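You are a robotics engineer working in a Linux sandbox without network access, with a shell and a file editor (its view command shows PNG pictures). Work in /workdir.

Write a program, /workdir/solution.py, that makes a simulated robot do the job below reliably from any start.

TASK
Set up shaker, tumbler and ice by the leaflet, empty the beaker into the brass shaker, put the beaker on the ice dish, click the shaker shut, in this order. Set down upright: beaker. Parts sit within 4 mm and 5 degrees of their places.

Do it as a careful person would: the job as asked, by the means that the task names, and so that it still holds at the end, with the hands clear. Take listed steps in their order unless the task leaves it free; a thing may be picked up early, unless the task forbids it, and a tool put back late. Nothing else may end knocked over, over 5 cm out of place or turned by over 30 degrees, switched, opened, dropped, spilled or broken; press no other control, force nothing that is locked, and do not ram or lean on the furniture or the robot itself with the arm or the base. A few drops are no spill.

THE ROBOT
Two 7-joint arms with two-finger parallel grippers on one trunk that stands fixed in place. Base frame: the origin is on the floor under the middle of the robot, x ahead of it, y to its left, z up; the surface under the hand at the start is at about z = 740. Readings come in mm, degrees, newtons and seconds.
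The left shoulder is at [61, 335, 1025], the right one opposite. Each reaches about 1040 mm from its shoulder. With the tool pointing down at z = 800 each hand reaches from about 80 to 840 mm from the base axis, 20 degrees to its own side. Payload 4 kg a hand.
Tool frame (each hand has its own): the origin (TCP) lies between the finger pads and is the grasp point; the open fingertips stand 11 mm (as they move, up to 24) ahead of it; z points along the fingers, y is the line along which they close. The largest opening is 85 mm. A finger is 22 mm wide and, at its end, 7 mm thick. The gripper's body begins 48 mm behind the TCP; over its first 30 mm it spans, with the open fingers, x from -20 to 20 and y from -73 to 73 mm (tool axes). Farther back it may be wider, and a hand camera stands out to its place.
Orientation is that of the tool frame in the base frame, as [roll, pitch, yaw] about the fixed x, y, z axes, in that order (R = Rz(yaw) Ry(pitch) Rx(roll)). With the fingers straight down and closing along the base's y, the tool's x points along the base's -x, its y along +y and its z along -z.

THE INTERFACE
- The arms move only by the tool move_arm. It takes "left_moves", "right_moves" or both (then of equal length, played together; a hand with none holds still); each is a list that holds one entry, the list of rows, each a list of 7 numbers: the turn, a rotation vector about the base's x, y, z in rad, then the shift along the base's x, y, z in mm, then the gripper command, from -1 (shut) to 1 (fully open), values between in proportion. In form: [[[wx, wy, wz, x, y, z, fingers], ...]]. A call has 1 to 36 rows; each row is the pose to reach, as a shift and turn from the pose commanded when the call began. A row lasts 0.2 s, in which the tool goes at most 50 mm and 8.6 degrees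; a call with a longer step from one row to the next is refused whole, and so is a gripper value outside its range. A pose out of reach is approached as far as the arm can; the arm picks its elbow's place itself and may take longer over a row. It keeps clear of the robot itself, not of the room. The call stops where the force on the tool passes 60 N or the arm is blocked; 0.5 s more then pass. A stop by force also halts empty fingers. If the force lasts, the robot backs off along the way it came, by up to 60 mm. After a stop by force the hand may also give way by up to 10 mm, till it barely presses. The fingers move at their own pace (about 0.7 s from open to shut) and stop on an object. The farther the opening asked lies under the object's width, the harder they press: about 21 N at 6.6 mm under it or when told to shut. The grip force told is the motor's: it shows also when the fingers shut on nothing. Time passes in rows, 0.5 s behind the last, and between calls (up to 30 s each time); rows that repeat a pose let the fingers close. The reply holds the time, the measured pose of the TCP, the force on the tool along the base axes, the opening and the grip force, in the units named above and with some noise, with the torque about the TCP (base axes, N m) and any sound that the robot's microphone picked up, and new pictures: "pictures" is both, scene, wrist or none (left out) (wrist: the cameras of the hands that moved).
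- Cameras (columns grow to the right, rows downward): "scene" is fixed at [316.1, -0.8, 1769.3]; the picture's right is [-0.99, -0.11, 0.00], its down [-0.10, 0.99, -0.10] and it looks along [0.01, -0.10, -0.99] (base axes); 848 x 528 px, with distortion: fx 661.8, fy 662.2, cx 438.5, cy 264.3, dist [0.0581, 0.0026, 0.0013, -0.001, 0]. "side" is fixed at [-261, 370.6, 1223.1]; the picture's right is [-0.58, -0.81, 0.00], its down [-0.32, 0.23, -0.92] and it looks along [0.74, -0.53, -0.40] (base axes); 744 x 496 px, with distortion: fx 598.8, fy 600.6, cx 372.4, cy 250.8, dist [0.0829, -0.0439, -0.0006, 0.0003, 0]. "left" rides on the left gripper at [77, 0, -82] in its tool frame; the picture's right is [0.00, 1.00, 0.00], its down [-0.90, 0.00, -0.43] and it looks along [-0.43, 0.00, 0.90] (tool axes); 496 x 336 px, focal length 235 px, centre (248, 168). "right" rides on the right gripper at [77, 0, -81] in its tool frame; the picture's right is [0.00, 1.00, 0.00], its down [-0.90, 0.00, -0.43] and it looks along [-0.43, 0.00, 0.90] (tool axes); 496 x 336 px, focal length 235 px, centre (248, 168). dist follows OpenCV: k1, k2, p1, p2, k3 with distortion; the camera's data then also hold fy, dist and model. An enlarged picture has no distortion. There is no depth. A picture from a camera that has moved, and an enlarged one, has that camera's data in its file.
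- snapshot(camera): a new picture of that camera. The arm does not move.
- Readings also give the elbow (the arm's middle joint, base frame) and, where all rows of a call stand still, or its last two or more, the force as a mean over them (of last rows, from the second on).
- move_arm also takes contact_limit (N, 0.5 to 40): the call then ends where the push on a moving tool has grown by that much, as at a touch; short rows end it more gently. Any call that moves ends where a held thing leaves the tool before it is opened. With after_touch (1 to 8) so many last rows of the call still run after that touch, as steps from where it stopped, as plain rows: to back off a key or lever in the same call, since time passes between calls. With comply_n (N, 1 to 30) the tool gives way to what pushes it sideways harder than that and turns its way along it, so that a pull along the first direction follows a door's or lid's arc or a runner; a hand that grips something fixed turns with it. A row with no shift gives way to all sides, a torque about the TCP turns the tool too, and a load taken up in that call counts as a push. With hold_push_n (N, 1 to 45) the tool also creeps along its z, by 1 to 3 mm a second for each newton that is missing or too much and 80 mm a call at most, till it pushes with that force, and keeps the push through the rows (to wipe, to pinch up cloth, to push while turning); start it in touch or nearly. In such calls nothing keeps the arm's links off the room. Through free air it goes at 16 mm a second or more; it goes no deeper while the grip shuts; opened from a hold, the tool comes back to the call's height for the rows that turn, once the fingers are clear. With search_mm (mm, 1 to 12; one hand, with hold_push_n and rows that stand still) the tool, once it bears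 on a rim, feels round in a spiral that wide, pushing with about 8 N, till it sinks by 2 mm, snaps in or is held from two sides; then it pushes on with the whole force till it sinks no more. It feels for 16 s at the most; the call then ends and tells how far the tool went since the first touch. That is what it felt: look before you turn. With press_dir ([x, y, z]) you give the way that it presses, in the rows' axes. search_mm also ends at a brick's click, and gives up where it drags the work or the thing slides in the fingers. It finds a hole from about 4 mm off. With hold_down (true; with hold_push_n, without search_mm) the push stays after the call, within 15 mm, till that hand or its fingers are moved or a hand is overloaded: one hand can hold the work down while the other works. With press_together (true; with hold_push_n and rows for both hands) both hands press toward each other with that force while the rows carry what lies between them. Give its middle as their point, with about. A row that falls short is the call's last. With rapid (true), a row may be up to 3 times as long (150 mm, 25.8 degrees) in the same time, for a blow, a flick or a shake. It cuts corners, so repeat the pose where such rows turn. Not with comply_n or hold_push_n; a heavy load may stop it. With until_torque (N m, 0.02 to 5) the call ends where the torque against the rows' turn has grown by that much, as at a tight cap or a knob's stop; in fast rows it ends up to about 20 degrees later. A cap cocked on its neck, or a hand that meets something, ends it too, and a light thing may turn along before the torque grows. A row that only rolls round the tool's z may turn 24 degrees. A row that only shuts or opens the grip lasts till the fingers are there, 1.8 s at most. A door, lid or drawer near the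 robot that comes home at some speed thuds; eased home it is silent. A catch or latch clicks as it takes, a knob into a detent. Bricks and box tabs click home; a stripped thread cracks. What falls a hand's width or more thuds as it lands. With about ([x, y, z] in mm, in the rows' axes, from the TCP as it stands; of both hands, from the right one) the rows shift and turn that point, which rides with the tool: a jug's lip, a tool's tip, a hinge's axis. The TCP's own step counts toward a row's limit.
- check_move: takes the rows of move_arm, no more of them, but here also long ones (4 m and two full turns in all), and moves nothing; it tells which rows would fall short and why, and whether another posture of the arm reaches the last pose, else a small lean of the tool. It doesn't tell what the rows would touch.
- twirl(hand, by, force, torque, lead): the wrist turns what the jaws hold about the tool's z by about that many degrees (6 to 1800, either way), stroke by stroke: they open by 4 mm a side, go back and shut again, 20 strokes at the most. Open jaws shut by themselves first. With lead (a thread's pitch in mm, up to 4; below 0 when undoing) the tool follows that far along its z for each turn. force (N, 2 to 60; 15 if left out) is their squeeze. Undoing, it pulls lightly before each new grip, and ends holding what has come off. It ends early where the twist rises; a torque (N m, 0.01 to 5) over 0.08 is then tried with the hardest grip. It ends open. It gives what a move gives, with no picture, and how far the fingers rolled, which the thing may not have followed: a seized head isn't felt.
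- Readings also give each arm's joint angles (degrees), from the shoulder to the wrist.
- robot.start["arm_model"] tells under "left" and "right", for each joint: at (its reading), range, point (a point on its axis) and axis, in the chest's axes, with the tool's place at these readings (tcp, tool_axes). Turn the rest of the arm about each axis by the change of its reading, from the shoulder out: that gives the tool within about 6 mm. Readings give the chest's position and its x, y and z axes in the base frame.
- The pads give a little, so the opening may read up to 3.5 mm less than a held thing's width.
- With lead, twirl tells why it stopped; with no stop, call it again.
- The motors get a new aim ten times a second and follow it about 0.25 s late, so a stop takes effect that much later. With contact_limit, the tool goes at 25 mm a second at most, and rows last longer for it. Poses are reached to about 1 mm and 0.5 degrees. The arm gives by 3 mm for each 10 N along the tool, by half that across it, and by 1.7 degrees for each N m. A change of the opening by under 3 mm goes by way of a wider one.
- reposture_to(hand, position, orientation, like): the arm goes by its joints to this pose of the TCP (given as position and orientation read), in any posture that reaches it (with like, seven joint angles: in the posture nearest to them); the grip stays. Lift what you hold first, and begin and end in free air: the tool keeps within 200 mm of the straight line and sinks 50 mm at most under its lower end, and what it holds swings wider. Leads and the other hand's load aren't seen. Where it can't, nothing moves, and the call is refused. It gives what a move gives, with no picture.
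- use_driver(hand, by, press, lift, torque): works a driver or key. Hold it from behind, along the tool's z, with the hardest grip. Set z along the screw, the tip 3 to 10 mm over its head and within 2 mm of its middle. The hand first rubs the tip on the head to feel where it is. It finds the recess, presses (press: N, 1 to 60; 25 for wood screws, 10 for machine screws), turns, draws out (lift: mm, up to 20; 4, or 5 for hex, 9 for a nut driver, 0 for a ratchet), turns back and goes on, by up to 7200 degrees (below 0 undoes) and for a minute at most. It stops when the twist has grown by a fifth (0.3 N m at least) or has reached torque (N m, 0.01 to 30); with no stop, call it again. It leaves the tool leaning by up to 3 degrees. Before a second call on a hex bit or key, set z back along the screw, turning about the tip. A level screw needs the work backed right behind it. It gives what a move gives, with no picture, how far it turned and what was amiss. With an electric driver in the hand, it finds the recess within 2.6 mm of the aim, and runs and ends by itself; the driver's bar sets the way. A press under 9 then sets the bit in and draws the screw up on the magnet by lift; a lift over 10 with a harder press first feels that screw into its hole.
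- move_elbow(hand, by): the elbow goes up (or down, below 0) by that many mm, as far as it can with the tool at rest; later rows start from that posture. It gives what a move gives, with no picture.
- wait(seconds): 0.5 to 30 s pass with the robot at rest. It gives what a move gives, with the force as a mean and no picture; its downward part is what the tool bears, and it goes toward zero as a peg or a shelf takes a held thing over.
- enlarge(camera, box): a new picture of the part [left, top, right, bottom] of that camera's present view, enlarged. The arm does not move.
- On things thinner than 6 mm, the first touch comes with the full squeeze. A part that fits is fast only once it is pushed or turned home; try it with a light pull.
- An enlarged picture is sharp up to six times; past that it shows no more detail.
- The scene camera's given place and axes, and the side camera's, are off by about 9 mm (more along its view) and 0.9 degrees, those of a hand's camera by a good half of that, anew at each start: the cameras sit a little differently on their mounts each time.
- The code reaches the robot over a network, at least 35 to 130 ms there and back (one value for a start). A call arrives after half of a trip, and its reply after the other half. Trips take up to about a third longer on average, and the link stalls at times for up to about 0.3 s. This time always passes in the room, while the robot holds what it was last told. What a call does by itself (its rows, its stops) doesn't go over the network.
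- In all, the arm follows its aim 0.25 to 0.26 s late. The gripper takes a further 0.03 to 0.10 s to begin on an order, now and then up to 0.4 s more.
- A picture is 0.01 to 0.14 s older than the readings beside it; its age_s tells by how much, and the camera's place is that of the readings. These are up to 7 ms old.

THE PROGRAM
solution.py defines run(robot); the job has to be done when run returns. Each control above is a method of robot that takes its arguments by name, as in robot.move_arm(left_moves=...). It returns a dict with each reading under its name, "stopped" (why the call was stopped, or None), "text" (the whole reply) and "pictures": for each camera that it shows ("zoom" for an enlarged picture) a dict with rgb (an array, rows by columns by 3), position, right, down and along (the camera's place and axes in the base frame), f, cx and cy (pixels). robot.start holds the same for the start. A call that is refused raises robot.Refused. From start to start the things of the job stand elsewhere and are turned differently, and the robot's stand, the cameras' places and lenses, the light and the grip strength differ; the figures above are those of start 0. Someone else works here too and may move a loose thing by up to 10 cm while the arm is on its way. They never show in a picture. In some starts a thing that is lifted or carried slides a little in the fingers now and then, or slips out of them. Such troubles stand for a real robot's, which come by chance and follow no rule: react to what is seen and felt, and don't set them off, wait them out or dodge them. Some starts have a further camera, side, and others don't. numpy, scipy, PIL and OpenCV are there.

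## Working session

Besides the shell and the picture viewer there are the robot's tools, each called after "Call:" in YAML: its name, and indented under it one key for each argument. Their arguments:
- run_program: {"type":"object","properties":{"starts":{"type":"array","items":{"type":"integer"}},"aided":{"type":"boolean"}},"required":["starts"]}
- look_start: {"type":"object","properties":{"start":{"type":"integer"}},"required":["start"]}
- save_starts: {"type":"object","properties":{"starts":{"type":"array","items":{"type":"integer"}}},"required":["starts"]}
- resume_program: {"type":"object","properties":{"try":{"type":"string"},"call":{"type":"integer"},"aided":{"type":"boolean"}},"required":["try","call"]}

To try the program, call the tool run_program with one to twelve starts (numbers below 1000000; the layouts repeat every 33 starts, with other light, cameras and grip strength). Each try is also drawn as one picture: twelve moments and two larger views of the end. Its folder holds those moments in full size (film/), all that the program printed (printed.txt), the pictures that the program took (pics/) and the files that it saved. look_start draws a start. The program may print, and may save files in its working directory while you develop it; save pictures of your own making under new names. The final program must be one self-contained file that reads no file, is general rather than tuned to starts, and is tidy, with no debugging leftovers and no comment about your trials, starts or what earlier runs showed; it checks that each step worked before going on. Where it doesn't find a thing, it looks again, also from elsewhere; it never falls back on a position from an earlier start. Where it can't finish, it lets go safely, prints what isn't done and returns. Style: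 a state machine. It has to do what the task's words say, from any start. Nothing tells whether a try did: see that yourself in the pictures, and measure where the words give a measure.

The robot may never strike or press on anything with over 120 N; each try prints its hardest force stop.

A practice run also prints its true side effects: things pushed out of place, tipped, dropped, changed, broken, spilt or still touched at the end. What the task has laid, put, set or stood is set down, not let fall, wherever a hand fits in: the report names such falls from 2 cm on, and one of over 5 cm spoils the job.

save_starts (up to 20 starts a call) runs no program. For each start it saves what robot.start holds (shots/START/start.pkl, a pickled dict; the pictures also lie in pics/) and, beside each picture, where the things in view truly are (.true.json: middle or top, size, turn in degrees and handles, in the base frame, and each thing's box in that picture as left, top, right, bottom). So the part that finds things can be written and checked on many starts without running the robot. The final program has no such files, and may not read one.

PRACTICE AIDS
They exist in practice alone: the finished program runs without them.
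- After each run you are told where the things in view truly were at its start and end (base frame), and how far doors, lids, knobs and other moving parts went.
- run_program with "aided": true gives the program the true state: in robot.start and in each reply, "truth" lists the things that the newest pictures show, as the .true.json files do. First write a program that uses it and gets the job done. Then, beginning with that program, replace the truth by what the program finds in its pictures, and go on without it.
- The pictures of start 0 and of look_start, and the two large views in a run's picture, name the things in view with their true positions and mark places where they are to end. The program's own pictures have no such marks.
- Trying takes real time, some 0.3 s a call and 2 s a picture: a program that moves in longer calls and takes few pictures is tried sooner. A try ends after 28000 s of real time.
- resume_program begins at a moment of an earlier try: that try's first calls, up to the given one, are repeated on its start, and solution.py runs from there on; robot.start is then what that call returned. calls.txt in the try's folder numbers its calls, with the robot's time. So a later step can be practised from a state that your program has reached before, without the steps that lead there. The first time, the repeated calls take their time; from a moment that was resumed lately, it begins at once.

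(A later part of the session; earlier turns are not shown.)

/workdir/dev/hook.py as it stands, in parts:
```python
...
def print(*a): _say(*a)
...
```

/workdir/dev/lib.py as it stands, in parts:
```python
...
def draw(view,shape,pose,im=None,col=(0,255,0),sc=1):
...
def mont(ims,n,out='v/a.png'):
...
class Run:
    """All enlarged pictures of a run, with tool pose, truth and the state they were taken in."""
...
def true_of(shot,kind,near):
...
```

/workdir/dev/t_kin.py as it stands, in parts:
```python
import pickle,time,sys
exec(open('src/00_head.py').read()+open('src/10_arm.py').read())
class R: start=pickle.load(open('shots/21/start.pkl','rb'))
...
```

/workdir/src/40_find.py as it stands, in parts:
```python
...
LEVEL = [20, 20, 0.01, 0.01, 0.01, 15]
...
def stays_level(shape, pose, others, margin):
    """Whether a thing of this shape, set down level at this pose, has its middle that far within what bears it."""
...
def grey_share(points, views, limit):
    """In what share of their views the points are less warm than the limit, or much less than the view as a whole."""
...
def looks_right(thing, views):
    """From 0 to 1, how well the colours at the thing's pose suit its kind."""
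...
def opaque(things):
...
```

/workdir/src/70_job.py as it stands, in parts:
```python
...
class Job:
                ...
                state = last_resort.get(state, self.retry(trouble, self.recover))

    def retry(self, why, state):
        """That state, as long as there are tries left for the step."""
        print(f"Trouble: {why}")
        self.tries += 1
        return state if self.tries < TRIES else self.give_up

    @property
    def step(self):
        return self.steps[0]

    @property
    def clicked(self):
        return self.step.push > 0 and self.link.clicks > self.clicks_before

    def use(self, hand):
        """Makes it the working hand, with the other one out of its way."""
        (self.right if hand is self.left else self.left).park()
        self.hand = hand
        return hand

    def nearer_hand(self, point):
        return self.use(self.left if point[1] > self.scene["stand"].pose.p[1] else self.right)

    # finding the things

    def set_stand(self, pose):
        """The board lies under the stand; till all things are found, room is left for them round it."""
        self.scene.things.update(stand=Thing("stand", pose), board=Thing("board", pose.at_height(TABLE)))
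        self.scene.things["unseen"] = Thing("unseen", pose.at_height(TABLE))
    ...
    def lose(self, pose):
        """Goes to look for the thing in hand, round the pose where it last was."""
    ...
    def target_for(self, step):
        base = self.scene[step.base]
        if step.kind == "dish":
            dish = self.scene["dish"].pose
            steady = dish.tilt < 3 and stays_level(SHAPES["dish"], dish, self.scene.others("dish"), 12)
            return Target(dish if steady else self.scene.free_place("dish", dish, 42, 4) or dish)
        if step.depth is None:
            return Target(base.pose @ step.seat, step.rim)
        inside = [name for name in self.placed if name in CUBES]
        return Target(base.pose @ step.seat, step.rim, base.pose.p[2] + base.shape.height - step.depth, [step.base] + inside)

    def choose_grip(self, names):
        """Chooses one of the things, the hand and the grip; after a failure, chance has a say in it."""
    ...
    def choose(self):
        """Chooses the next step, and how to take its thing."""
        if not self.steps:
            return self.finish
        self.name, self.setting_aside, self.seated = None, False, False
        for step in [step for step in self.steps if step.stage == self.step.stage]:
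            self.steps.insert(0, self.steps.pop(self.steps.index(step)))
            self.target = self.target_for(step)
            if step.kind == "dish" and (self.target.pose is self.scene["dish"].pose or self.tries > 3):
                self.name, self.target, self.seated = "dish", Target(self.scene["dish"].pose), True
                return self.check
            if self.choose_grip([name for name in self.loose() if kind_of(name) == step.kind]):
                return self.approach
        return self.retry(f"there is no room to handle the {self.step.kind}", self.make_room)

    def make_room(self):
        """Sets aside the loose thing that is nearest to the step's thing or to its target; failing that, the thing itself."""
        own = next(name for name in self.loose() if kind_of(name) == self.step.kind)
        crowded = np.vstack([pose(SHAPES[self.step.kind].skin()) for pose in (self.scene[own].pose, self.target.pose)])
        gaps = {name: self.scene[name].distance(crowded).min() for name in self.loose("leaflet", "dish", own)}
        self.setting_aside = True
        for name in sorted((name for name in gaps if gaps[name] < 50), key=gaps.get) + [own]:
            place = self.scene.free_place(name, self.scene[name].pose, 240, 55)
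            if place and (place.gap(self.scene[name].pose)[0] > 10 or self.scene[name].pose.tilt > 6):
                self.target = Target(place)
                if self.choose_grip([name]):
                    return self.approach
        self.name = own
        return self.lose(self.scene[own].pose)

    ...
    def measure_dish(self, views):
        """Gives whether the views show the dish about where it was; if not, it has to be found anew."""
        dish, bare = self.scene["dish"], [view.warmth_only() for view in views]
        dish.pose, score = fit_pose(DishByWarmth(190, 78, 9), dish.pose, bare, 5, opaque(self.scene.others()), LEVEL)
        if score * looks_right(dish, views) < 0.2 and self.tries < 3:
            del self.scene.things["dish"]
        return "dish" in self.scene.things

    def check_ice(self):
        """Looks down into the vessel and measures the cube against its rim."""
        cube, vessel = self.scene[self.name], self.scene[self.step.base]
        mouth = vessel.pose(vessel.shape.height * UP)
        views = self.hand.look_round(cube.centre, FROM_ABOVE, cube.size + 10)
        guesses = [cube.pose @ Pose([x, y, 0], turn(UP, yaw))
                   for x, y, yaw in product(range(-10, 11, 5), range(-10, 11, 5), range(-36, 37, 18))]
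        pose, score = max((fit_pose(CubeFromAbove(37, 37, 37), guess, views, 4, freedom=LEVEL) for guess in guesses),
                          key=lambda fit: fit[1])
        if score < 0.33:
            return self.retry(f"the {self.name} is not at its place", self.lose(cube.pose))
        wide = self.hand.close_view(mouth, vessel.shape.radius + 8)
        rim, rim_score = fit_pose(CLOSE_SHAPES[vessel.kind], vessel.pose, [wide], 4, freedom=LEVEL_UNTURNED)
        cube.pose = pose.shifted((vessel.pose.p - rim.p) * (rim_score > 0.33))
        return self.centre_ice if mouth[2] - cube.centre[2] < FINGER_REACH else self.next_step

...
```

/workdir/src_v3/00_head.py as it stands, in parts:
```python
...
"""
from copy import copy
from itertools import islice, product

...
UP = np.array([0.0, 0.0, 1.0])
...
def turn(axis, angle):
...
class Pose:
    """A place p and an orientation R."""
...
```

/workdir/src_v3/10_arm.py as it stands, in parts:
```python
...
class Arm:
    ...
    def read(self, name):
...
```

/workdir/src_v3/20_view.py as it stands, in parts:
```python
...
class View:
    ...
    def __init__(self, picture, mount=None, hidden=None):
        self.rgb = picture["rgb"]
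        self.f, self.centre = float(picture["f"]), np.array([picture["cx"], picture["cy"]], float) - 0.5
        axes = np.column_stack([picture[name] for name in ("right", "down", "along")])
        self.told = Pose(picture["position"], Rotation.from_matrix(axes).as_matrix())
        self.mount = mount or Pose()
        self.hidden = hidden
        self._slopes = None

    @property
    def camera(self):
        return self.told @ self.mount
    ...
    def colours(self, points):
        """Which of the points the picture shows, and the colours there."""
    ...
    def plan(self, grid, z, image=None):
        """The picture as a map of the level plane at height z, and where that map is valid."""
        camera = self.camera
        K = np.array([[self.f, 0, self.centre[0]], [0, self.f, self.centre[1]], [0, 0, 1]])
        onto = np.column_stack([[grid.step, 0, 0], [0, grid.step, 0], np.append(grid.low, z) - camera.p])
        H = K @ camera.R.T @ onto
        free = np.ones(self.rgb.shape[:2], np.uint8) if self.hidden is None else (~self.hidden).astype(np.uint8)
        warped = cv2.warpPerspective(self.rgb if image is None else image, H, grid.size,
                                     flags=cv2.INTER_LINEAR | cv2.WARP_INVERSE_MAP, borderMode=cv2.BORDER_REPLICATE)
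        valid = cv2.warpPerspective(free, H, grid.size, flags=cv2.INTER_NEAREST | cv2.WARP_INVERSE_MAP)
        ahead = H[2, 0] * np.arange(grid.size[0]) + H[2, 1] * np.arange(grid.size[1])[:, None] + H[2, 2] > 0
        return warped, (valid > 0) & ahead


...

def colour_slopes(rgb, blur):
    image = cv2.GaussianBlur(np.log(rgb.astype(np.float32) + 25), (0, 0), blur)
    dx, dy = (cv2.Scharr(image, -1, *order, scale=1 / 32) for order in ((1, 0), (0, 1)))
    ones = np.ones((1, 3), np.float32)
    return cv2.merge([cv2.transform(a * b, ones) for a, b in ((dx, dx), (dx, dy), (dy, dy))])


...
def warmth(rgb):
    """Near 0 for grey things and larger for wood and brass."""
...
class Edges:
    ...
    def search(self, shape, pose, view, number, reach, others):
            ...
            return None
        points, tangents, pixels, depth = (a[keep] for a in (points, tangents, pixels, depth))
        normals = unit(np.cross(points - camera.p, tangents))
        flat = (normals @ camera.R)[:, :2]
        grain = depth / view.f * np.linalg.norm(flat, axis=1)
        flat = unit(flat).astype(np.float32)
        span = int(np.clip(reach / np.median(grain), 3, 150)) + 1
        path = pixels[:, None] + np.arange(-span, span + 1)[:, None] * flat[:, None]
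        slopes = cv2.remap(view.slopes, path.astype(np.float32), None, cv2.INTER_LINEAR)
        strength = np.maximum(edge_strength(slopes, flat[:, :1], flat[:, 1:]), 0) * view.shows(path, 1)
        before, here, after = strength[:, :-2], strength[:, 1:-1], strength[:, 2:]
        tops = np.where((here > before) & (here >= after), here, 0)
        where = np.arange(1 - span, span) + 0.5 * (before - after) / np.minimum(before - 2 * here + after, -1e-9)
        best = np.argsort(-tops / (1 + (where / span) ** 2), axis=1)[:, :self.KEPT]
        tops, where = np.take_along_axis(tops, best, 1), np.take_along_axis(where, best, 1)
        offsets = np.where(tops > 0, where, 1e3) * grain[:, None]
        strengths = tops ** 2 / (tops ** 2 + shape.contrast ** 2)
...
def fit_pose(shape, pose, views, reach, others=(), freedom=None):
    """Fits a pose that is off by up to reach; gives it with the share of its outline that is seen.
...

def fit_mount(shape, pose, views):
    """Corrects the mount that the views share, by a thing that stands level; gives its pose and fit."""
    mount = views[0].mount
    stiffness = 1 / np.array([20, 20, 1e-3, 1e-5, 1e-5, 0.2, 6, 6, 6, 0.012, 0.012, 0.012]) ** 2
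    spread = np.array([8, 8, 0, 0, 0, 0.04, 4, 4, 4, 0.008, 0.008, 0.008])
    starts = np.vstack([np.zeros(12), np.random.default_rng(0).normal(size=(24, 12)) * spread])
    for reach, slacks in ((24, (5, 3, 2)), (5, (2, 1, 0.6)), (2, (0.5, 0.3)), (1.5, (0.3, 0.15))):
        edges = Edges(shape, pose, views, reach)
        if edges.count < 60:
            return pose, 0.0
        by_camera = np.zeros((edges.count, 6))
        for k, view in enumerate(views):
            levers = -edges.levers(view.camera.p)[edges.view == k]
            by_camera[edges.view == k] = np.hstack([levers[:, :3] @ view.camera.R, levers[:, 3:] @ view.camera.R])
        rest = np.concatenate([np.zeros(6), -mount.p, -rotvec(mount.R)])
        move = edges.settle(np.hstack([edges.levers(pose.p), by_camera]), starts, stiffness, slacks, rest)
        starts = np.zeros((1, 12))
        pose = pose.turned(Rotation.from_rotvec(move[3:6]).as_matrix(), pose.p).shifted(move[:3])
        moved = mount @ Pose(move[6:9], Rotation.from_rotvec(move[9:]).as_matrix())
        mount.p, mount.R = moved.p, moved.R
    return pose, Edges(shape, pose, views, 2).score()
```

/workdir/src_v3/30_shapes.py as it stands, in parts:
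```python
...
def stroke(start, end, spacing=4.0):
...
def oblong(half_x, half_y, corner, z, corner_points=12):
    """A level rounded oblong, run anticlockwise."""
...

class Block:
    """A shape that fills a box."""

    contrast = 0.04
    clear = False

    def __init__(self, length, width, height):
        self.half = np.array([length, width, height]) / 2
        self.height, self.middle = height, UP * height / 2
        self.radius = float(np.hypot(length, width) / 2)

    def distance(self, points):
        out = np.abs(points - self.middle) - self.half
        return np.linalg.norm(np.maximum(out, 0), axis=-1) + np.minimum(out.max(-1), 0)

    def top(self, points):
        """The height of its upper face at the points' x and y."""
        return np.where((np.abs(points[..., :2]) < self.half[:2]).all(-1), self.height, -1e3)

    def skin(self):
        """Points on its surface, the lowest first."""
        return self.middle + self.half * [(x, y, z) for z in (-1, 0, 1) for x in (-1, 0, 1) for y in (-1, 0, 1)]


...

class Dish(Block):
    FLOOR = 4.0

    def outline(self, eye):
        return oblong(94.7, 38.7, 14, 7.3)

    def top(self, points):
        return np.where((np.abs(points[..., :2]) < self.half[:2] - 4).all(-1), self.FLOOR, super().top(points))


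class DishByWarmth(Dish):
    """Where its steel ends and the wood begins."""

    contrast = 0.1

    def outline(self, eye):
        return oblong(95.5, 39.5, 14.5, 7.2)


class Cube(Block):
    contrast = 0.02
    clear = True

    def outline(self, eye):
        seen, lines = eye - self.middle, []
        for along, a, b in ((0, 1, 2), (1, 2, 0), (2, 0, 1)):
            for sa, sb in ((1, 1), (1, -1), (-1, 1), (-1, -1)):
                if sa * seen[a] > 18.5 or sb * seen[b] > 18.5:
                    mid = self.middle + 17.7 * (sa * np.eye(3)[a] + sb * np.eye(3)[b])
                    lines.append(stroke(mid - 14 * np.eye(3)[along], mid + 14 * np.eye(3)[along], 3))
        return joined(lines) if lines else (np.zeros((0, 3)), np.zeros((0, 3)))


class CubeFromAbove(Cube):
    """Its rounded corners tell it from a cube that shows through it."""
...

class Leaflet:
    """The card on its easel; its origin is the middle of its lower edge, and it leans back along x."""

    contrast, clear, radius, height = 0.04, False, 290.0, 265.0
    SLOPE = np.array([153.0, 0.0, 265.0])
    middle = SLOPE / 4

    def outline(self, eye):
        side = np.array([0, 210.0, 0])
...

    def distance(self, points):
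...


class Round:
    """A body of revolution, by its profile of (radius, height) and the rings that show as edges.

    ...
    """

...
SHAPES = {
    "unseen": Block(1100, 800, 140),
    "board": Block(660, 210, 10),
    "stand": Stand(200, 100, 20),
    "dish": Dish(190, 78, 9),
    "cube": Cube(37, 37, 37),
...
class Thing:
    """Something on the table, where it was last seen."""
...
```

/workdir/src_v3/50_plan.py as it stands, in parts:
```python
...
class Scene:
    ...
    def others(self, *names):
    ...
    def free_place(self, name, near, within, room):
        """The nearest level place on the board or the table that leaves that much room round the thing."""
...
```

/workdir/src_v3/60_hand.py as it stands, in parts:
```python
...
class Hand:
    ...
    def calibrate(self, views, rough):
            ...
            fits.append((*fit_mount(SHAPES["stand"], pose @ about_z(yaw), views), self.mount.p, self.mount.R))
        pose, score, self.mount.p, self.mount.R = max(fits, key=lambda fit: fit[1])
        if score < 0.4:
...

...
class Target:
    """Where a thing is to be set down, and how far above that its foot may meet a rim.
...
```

```bash
cd /workdir && cat > dev/ed.py <<'E'
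def sub(f,a,b):
    f='/workdir/'+f; s=open(f).read(); assert s.count(a)==1,(f,a,s.count(a)); open(f,'w').write(s.replace(a,b))
E
python3 - <<'E'
exec(open('dev/ed.py').read())
sub('src/00_head.py','from copy import copy\n','')
sub('src/20_view.py','        self._slopes = None\n\n    @property\n    def camera','        self._slopes = {}\n\n    @property\n    def camera')
sub('src/20_view.py','''    @property
    def slopes(self):
        """How colour changes at each pixel: the sums of dx dx, dx dy and dy dy."""
        if self._slopes is None:
            self._slopes = colour_slopes(self.rgb, 0.8)
        return self._slopes

    def warmth_only(self):
        """A copy that shows just how warm each pixel is, so that shadows and gleams make no edges."""
        view = copy(self)
        view.rgb, view._slopes = np.dstack([60 * np.exp(np.clip(warmth(self.rgb), 0.03, 0.25) / 0.25)] * 3), None
        return view

    def plan(self, grid, z, image=None):
''','''    def slopes(self, by_warmth):
        """How the colour changes at each pixel; or just its warmth, in which shadows and gleams make no edges."""
        if by_warmth not in self._slopes:
            image = np.dstack([60 * np.exp(np.clip(warmth(self.rgb), 0.03, 0.25) / 0.25)] * 3) if by_warmth else self.rgb
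            self._slopes[by_warmth] = colour_slopes(image, 0.8)
        return self._slopes[by_warmth]

    def plan(self, grid, z):
''')
sub('src/20_view.py','''        warped = cv2.warpPerspective(self.rgb if image is None else image, H, grid.size,
                                     flags=cv2.INTER_LINEAR | cv2.WARP_INVERSE_MAP, borderMode=cv2.BORDER_REPLICATE)''',
'''        warped = cv2.warpPerspective(self.rgb, H, grid.size, flags=cv2.INTER_LINEAR | cv2.WARP_INVERSE_MAP,
                                     borderMode=cv2.BORDER_REPLICATE)''')
sub('src/20_view.py','''def colour_slopes(rgb, blur):
''','''def colour_slopes(rgb, blur):
    """At each pixel the sums of dx dx, dx dy and dy dy over the colours."""
''')
sub('src/20_view.py','cv2.remap(view.slopes, ','cv2.remap(view.slopes(shape.by_warmth), ')
sub('src/30_shapes.py','''class Block:
    """A shape that fills a box."""

    contrast = 0.04
    clear = False
''','''class Shape:
    """Its edges are of about that contrast, in colour or in warmth alone; a clear one hides nothing."""

    contrast, by_warmth, clear = 0.04, False, False


class Block(Shape):
    """A shape that fills a box."""
''')
sub('src/30_shapes.py','''class Dish(Block):
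    FLOOR = 4.0

    def outline(self, eye):
        return oblong(94.7, 38.7, 14, 7.3)
''','''class Dish(Block):
    """The shiny dish shows best where its steel ends and the wood begins."""

    contrast, by_warmth = 0.1, True
    FLOOR = 4.0

    def outline(self, eye):
        return oblong(95.5, 39.5, 14.5, 7.2)
''')
sub('src/30_shapes.py','''class DishByWarmth(Dish):
    """Where its steel ends and the wood begins."""

    contrast = 0.1

    def outline(self, eye):
        return oblong(95.5, 39.5, 14.5, 7.2)


''','')
sub('src/30_shapes.py','''    contrast = 0.02
    clear = True
''','''    contrast, clear = 0.02, True
''')
sub('src/30_shapes.py','class Leaflet:','class Leaflet(Shape):')
sub('src/30_shapes.py','contrast, clear, radius, height = 0.04, False, 290.0, 265.0','radius, height = 290.0, 265.0')
sub('src/30_shapes.py','class Round:','class Round(Shape):')
sub('src/70_job.py','''        dish, bare = self.scene["dish"], [view.warmth_only() for view in views]
        dish.pose, score = fit_pose(DishByWarmth(190, 78, 9), dish.pose, bare, 5, opaque(self.scene.others()), LEVEL)
''','''        dish = self.scene["dish"]
        dish.pose, score = fit_pose(dish.shape, dish.pose, views, 5, opaque(self.scene.others()), LEVEL)
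''')
E
grep -n "\.plan(" src/*.py; (python3 dev/t58.py 032_start{138,139,140,144,149,154,155} 031_start{108,113,114,117,118,119,120} > /tmp/a.txt &  python3 dev/t58.py 028_start{82,98,99,102,104,124,128,129} 033_start{156,158,159,160,163,188,221} >/tmp/b.txt; wait); cat /tmp/a.txt /tmp/b.txt
```

```text
src/40_find.py:12:        image, valid = view.plan(grid, z)
src/40_find.py:79:            maps, eye = self.maps(*view.plan(wide, middle), contrast), view.camera.p
032_start138 0.61 [ 0.08 -1.77  0.51] t0/0 0.00 0.00 1.00 0.00 0.00 next []
032_start139 0.59 [0.9  0.14 0.52] t0/0 0.31 0.30 1.00 0.00 0.00 next [0.2]
032_start140 0.51 [-0.71 -0.04  0.5 ] t0/0 0.00 0.00 1.00 1.00 0.00 next [0.0]
032_start144 0.46 [0.18 1.08 0.5 ] t0/0 0.01 0.03 1.00 1.00 1.00 next [0.05]
032_start149 0.45 [-0.57 -0.18 -5.45] t1/0 0.00 0.00 1.00 1.00 0.38 next [0.01]
032_start154 0.63 [0.73 1.13 0.5 ] t0/0 0.00 0.00 1.00 0.00 0.29 next [0.02]
032_start155 0.54 [0.15 0.07 0.87] t9/9 0.00 0.00 1.00 0.00 0.17 next [0.01]
031_start108 0.71 [0.28 0.58 0.51] t0/0 0.00 0.00 1.00 0.00 1.00 next [0.1]
031_start113 0.63 [-1.35  0.54  0.51] t0/0 0.26 0.09 1.00 0.00 0.00 next []
031_start114 0.67 [-0.88  1.79  0.51] t0/0 0.00 0.00 1.00 0.03 1.00 next [0.07]
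031_start117 0.63 [0.25 0.73 0.5 ] t0/0 0.00 0.00 1.00 0.00 0.16 next [0.03]
031_start118 0.66 [0.38 0.73 0.5 ] t0/0 0.00 0.00 1.00 0.21 1.00 next [0.0]
031_start119 0.57 [1.   0.12 0.51] t0/0 0.00 0.00 1.00 0.33 1.00 next [0.15]
031_start120 0.68 [-0.65 -0.04  0.5 ] t0/0 0.00 0.00 1.00 0.00 1.00 next [0.01]
028_start82 0.58 [-0.15 -0.3   0.5 ] t0/0 0.74 1.00 1.00 0.00 0.00 next [0.0]
028_start98 0.69 [-0.03 -0.01  0.5 ] t0/0 0.00 0.00 1.00 0.14 1.00 next [0.1]
028_start99 0.65 [0.21 1.64 0.5 ] t0/0 0.00 0.00 1.00 0.02 1.00 next [0.31]
028_start102 0.61 [-1.19 -0.13  0.51] t0/0 0.00 0.00 1.00 0.00 0.89 next [0.0]
028_start104 0.60 [-0.1   0.5   0.51] t0/0 0.00 0.00 1.00 0.00 0.38 next [0.15]
028_start124 0.63 [-0.86 -0.53  0.51] t0/0 0.00 0.00 1.00 0.00 1.00 next [0.01]
028_start128 0.64 [-0.73  0.9   0.53] t0/0 0.00 0.00 1.00 0.00 0.10 next []
028_start129 0.55 [1.68 0.17 0.5 ] t0/0 0.00 0.00 1.00 0.11 0.83 next [0.01]
033_start156 0.61 [-0.84 -0.16  0.52] t0/0 0.00 0.00 1.00 0.33 0.81 next [0.0]
033_start158 0.62 [-1.27  0.49  0.51] t0/0 0.00 0.00 1.00 0.00 0.76 next [0.1]
033_start159 0.66 [0.65 0.09 0.5 ] t0/0 0.00 0.00 1.00 0.00 0.76 next [0.0]
033_start160 0.60 [-0.79  0.72  0.51] t0/0 0.00 0.00 1.00 0.12 0.59 next []
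033_start163 0.55 [-1.14  0.46  0.51] t0/0 0.00 0.00 1.00 0.00 0.42 next [0.25]
033_start188 0.63 [0.4  1.69 1.15] t9/9 0.00 0.00 1.00 0.00 0.00 next []
033_start221 0.58 [ 0.1   0.92 -0.18] t9/9 0.00 0.00 1.00 0.00 0.00 next []
```

```bash
cd /workdir && cat > dev/u7.py <<'E'
from lib import *
import sys
lines = [oblong(84, 29, 8, 5), oblong(107, 51, 20, 5)] + [stroke([x, -27, 5], [x, 27, 5]) for x in (-85, 85)]
ims=[]
for d in sorted(glob.glob('/workdir/runs/03[123]_*')):
    name=d.split('/')[-1]; R=Run(name); G={}
    for s in R.shots:
        if s['state']=='check' and s['ck'][2] in('dish','beaker',None) and s['file']: G.setdefault(s['ck'][0],[]).append(s)
    out=[]
    for S in G.values():
        t=true_of(S[0],'dish',np.zeros(3))
        if not t or t['tilt']: continue
        V=[R.view(s) for s in S]; p=Pose(np.array(t['centre'])-[0,0,4.5],turn(UP,t['yaw']))
        q,sc=fit_pose(SHAPES['dish'],p,V,5,(),LEVEL); lr=looks_right(Thing('dish',q),V)
        far=[fit_pose(SHAPES['dish'],p@Pose([d,0,0]),V,5,(),LEVEL) for d in (-40,-20,20,40)]
        out.append(f'{sc:.2f}*{lr:.1f} ({max(a[1] for a in far):.2f},{max(a[1]*looks_right(Thing("dish",a[0]),V) for a in far):.2f})')
        if lr<0.8:
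            print('   ',[[round(grey_share(q(l[0]),[v],0.14),2) for l in lines] for v in V]); ims+=[cv2.resize(draw(v,SHAPES['dish'],q),(496,336)) for v in V]
    print(name,' | '.join(out))
mont(ims[:8],4)
E
python3 dev/u7.py; grep -A8 "choose dish" runs/032_start149/log.txt | cut -c1-170
```

```text
031_start108 0.61*1.0 (0.43,0.00) | 0.57*1.0 (0.41,0.14)
031_start113 0.51*1.0 (0.38,0.00) | 0.48*1.0 (0.33,0.32)
    [[0.95, 0.07, 0.95, 0.95], [0.45, 0.05, 0.05, 0.95]]
    [[0.95, 0.09, 0.95, 0.95], [0.25, 0.05, 0.23, 0.77]]
031_start114 0.61*0.7 (0.43,0.00) | 0.47*0.6 (0.32,0.19)
031_start117 0.56*0.9 (0.42,0.00) | 0.48*0.9 (0.35,0.04)
    [[0.94, 0.07, 0.83, 0.95], [0.23, 0.05, 0.47, 0.41]]
031_start118 0.66*1.0 (0.49,0.07) | 0.49*0.6 (0.37,0.00)
031_start119 0.69*1.0 (0.52,0.49) | 0.50*1.0 (0.38,0.38)
    [[0.95, 0.08, 0.95, 0.95], [0.35, 0.12, 0.95, 0.11]]
    [[0.92, 0.06, 0.95, 0.95], [0.25, 0.05, 0.53, 0.23]]
031_start120 0.60*0.7 (0.46,0.05) | 0.45*0.6 (0.33,0.00)
    [[0.9, 0.13, 0.95, 0.95], [0.41, 0.05, 0.47, 0.35]]
032_start138 0.62*1.0 (0.46,0.00) | 0.51*0.7 (0.36,0.28)
    [[0.89, 0.25, 0.95, 0.95], [0.46, 0.13, 0.11, 0.95]]
032_start139 0.57*1.0 (0.45,0.45) | 0.46*0.8 (0.31,0.27)
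032_start140 0.44*0.8 (0.31,0.22) | 0.35*0.8 (0.25,0.16)
032_start144 0.53*1.0 (0.42,0.42) | 0.46*1.0 (0.30,0.30)
    [[0.95, 0.17, 0.95, 0.95], [0.3, 0.06, 0.17, 0.83]]
032_start149 0.59*0.9 (0.48,0.00) | 0.39*0.7 (0.29,0.00)
    [[0.95, 0.07, 0.95, 0.95], [0.35, 0.05, 0.95, 0.05]]
032_start154 0.55*0.8 (0.42,0.05) | 0.46*0.7 (0.32,0.00)
    [[0.78, 0.19, 0.95, 0.95], [0.45, 0.18, 0.17, 0.95]]
    [[0.78, 0.18, 0.95, 0.95], [0.48, 0.16, 0.17, 0.95]]
    [[0.81, 0.12, 0.95, 0.95], [0.41, 0.17, 0.29, 0.95]]
032_start155 0.47*1.0 (0.33,0.32) | 0.36*0.6 (0.24,0.17) | 0.35*0.7 (0.28,0.19) | 0.42*0.8 (0.31,0.11) | 0.38*0.6 (0.24,0.17)
033_start156 0.58*1.0 (0.40,0.26) | 0.42*1.0 (0.27,0.07)
    [[0.9, 0.05, 0.95, 0.95], [0.37, 0.05, 0.95, 0.05]]
033_start158 0.50*0.9 (0.35,0.00) | 0.35*0.7 (0.26,0.18)
    [[0.95, 0.05, 0.95, 0.95], [0.32, 0.05, 0.05, 0.95]]
    [[0.94, 0.05, 0.95, 0.95], [0.2, 0.06, 0.29, 0.53]]
033_start159 0.57*0.7 (0.40,0.28) | 0.41*0.5 (0.27,0.05)
    [[0.95, 0.05, 0.95, 0.95], [0.32, 0.05, 0.95, 0.05]]
    [[0.87, 0.06, 0.95, 0.95], [0.19, 0.05, 0.17, 0.35]]
    [[0.88, 0.06, 0.95, 0.95], [0.22, 0.05, 0.23, 0.47]]
033_start160 0.51*0.7 (0.38,0.26) | 0.37*0.5 (0.26,0.13) | 0.39*0.5 (0.26,0.03)
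    [[0.95, 0.05, 0.95, 0.95], [0.63, 0.11, 0.05, 0.95]]
    [[0.94, 0.05, 0.89, 0.95], [0.3, 0.05, 0.95, 0.05]]
033_start163 0.47*0.7 (0.36,0.00) | 0.37*0.6 (0.26,0.00)
    [[0.74, 0.07, 0.41, 0.95], [0.59, 0.07, 0.95, 0.17]]
    [[0.78, 0.1, 0.65, 0.95], [0.36, 0.06, 0.05, 0.83]]
033_start188 0.62*0.8 (0.44,0.00) | 0.45*0.4 (0.32,0.00)
033_start221 
[403s #315] choose dish left grip [ 0.  0. 19.] head -83 lean 26
  #318 hover 0.69 moved [ 1.5 -0.1  0. ] err[ 1.1 -0.1 -4.1] t5/6
  #320 hover 0.64 moved [ 1.7 -0.5  0. ] err[ 1.3 -0.4 -4.1] t5/6
  #325 held 0.61 w78.3 prior err[-0.  -1.3 -4.1] t5/5 fit err[ 1.5 -0.3 -0.8] t6/5
  #328 held 0.64 w78.3 prior err[ 1.2 -0.5 -1.1] t0/4 fit err[-0.8  0.4 -4.8] t4/4
  #331 down [ 0.1  0.1 -1. ] head -83 miss 0 [0.  0.7 0.1]
   reposture left
     dish 0.61 err[-0.7  1.   0.5] t0/0 rel [ 0.7 -0.1]
[448s #341]  check 0.64 off [0.8 0.  0. ] err[0.  0.9 0.5] t0/0 free 0.67 err[-0.1  0.4  0. ] t3/0
```

View /workdir/v/a.png

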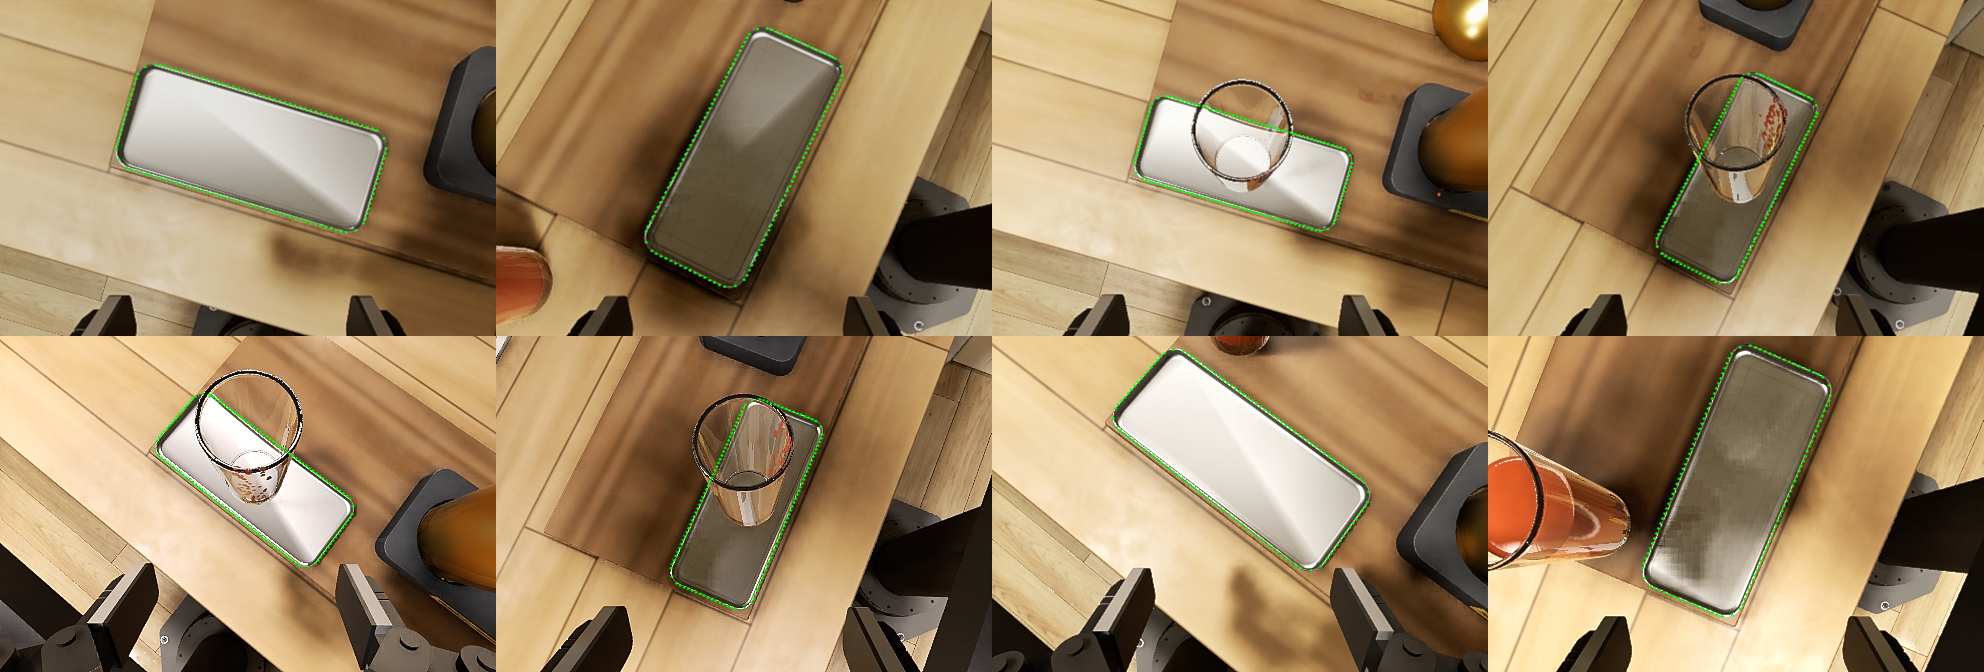

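```bash
cd /workdir && python3 - <<'E'
exec(open('dev/ed.py').read())
sub('src/70_job.py','''        dish.pose, score = fit_pose(dish.shape, dish.pose, views, 5, opaque(self.scene.others()), LEVEL)
        if score * looks_right(dish, views) < 0.2 and self.tries < 3:
''','''        guesses, hiding = [dish.pose @ Pose([x, 0, 0]) for x in range(-100, 101, 10)], opaque(self.scene.others())
        dish.pose, score = best_fit(fit_pose(dish.shape, guess, views, 5, hiding, LEVEL) for guess in guesses)
        if score < 0.22:
''')
sub('src/70_job.py','''        pose, score = max((fit_pose(CubeFromAbove(37, 37, 37), guess, views, 4, freedom=LEVEL) for guess in guesses),
                          key=lambda fit: fit[1])
''','''        pose, score = best_fit(fit_pose(CubeFromAbove(37, 37, 37), guess, views, 4, freedom=LEVEL) for guess in guesses)
''')
sub('src/60_hand.py','max(fits, key=lambda fit: fit[1])','best_fit(fits)')
sub('src/20_view.py','''def fit_mount(''','''def best_fit(fits):
    return max(fits, key=lambda fit: fit[1])


def fit_mount(''')
sub('src/70_job.py','''        if step.kind == "dish":
            dish = self.scene["dish"].pose
            steady = dish.tilt < 3 and stays_level(SHAPES["dish"], dish, self.scene.others("dish"), 12)
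            return Target(dish if steady else self.scene.free_place("dish", dish, 42, 4) or dish)
''','')
sub('src/70_job.py','''        self.name, self.setting_aside, self.seated = None, False, False
''','''        self.name, self.setting_aside, self.seated = None, False, False
        if self.step.kind == "dish":
            return self.choose_for_dish
''')
sub('src/70_job.py','''            if step.kind == "dish" and (self.target.pose is self.scene["dish"].pose or self.tries > 3):
                self.name, self.target, self.seated = "dish", Target(self.scene["dish"].pose), True
                return self.check
''','')
sub('src/70_job.py','''    def make_room(self):
''','''    def choose_for_dish(self):
        """The dish stays where it is if it lies firmly; if not, it gets a new look and is shifted a little."""
        self.name, dish = "dish", self.scene["dish"].pose
        firm = dish.tilt < 3 and stays_level(SHAPES["dish"], dish, self.scene.others("dish"), 12)
        place = None if firm or self.tries > 4 else self.scene.free_place("dish", dish, DISH_SHIFT, 4)
        self.target, self.seated = Target(place or dish), place is None
        if place is None:
            return self.check
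        if self.tries and self.choose_grip(["dish"]):
            return self.approach
        return self.retry("the dish does not lie firmly", self.make_room if self.tries else self.lose(dish))

    def make_room(self):
''')
E
grep -n "free_place" src/*.py
```

```text
src/50_plan.py:149:    def free_place(self, name, near, within, room):
src/70_job.py:253:        place = None if firm or self.tries > 4 else self.scene.free_place("dish", dish, DISH_SHIFT, 4)
src/70_job.py:268:            place = self.scene.free_place(name, self.scene[name].pose, 240, 55)
src/70_job.py:519:        place = self.scene.free_place(self.name, self.origin, 150, 30)
```

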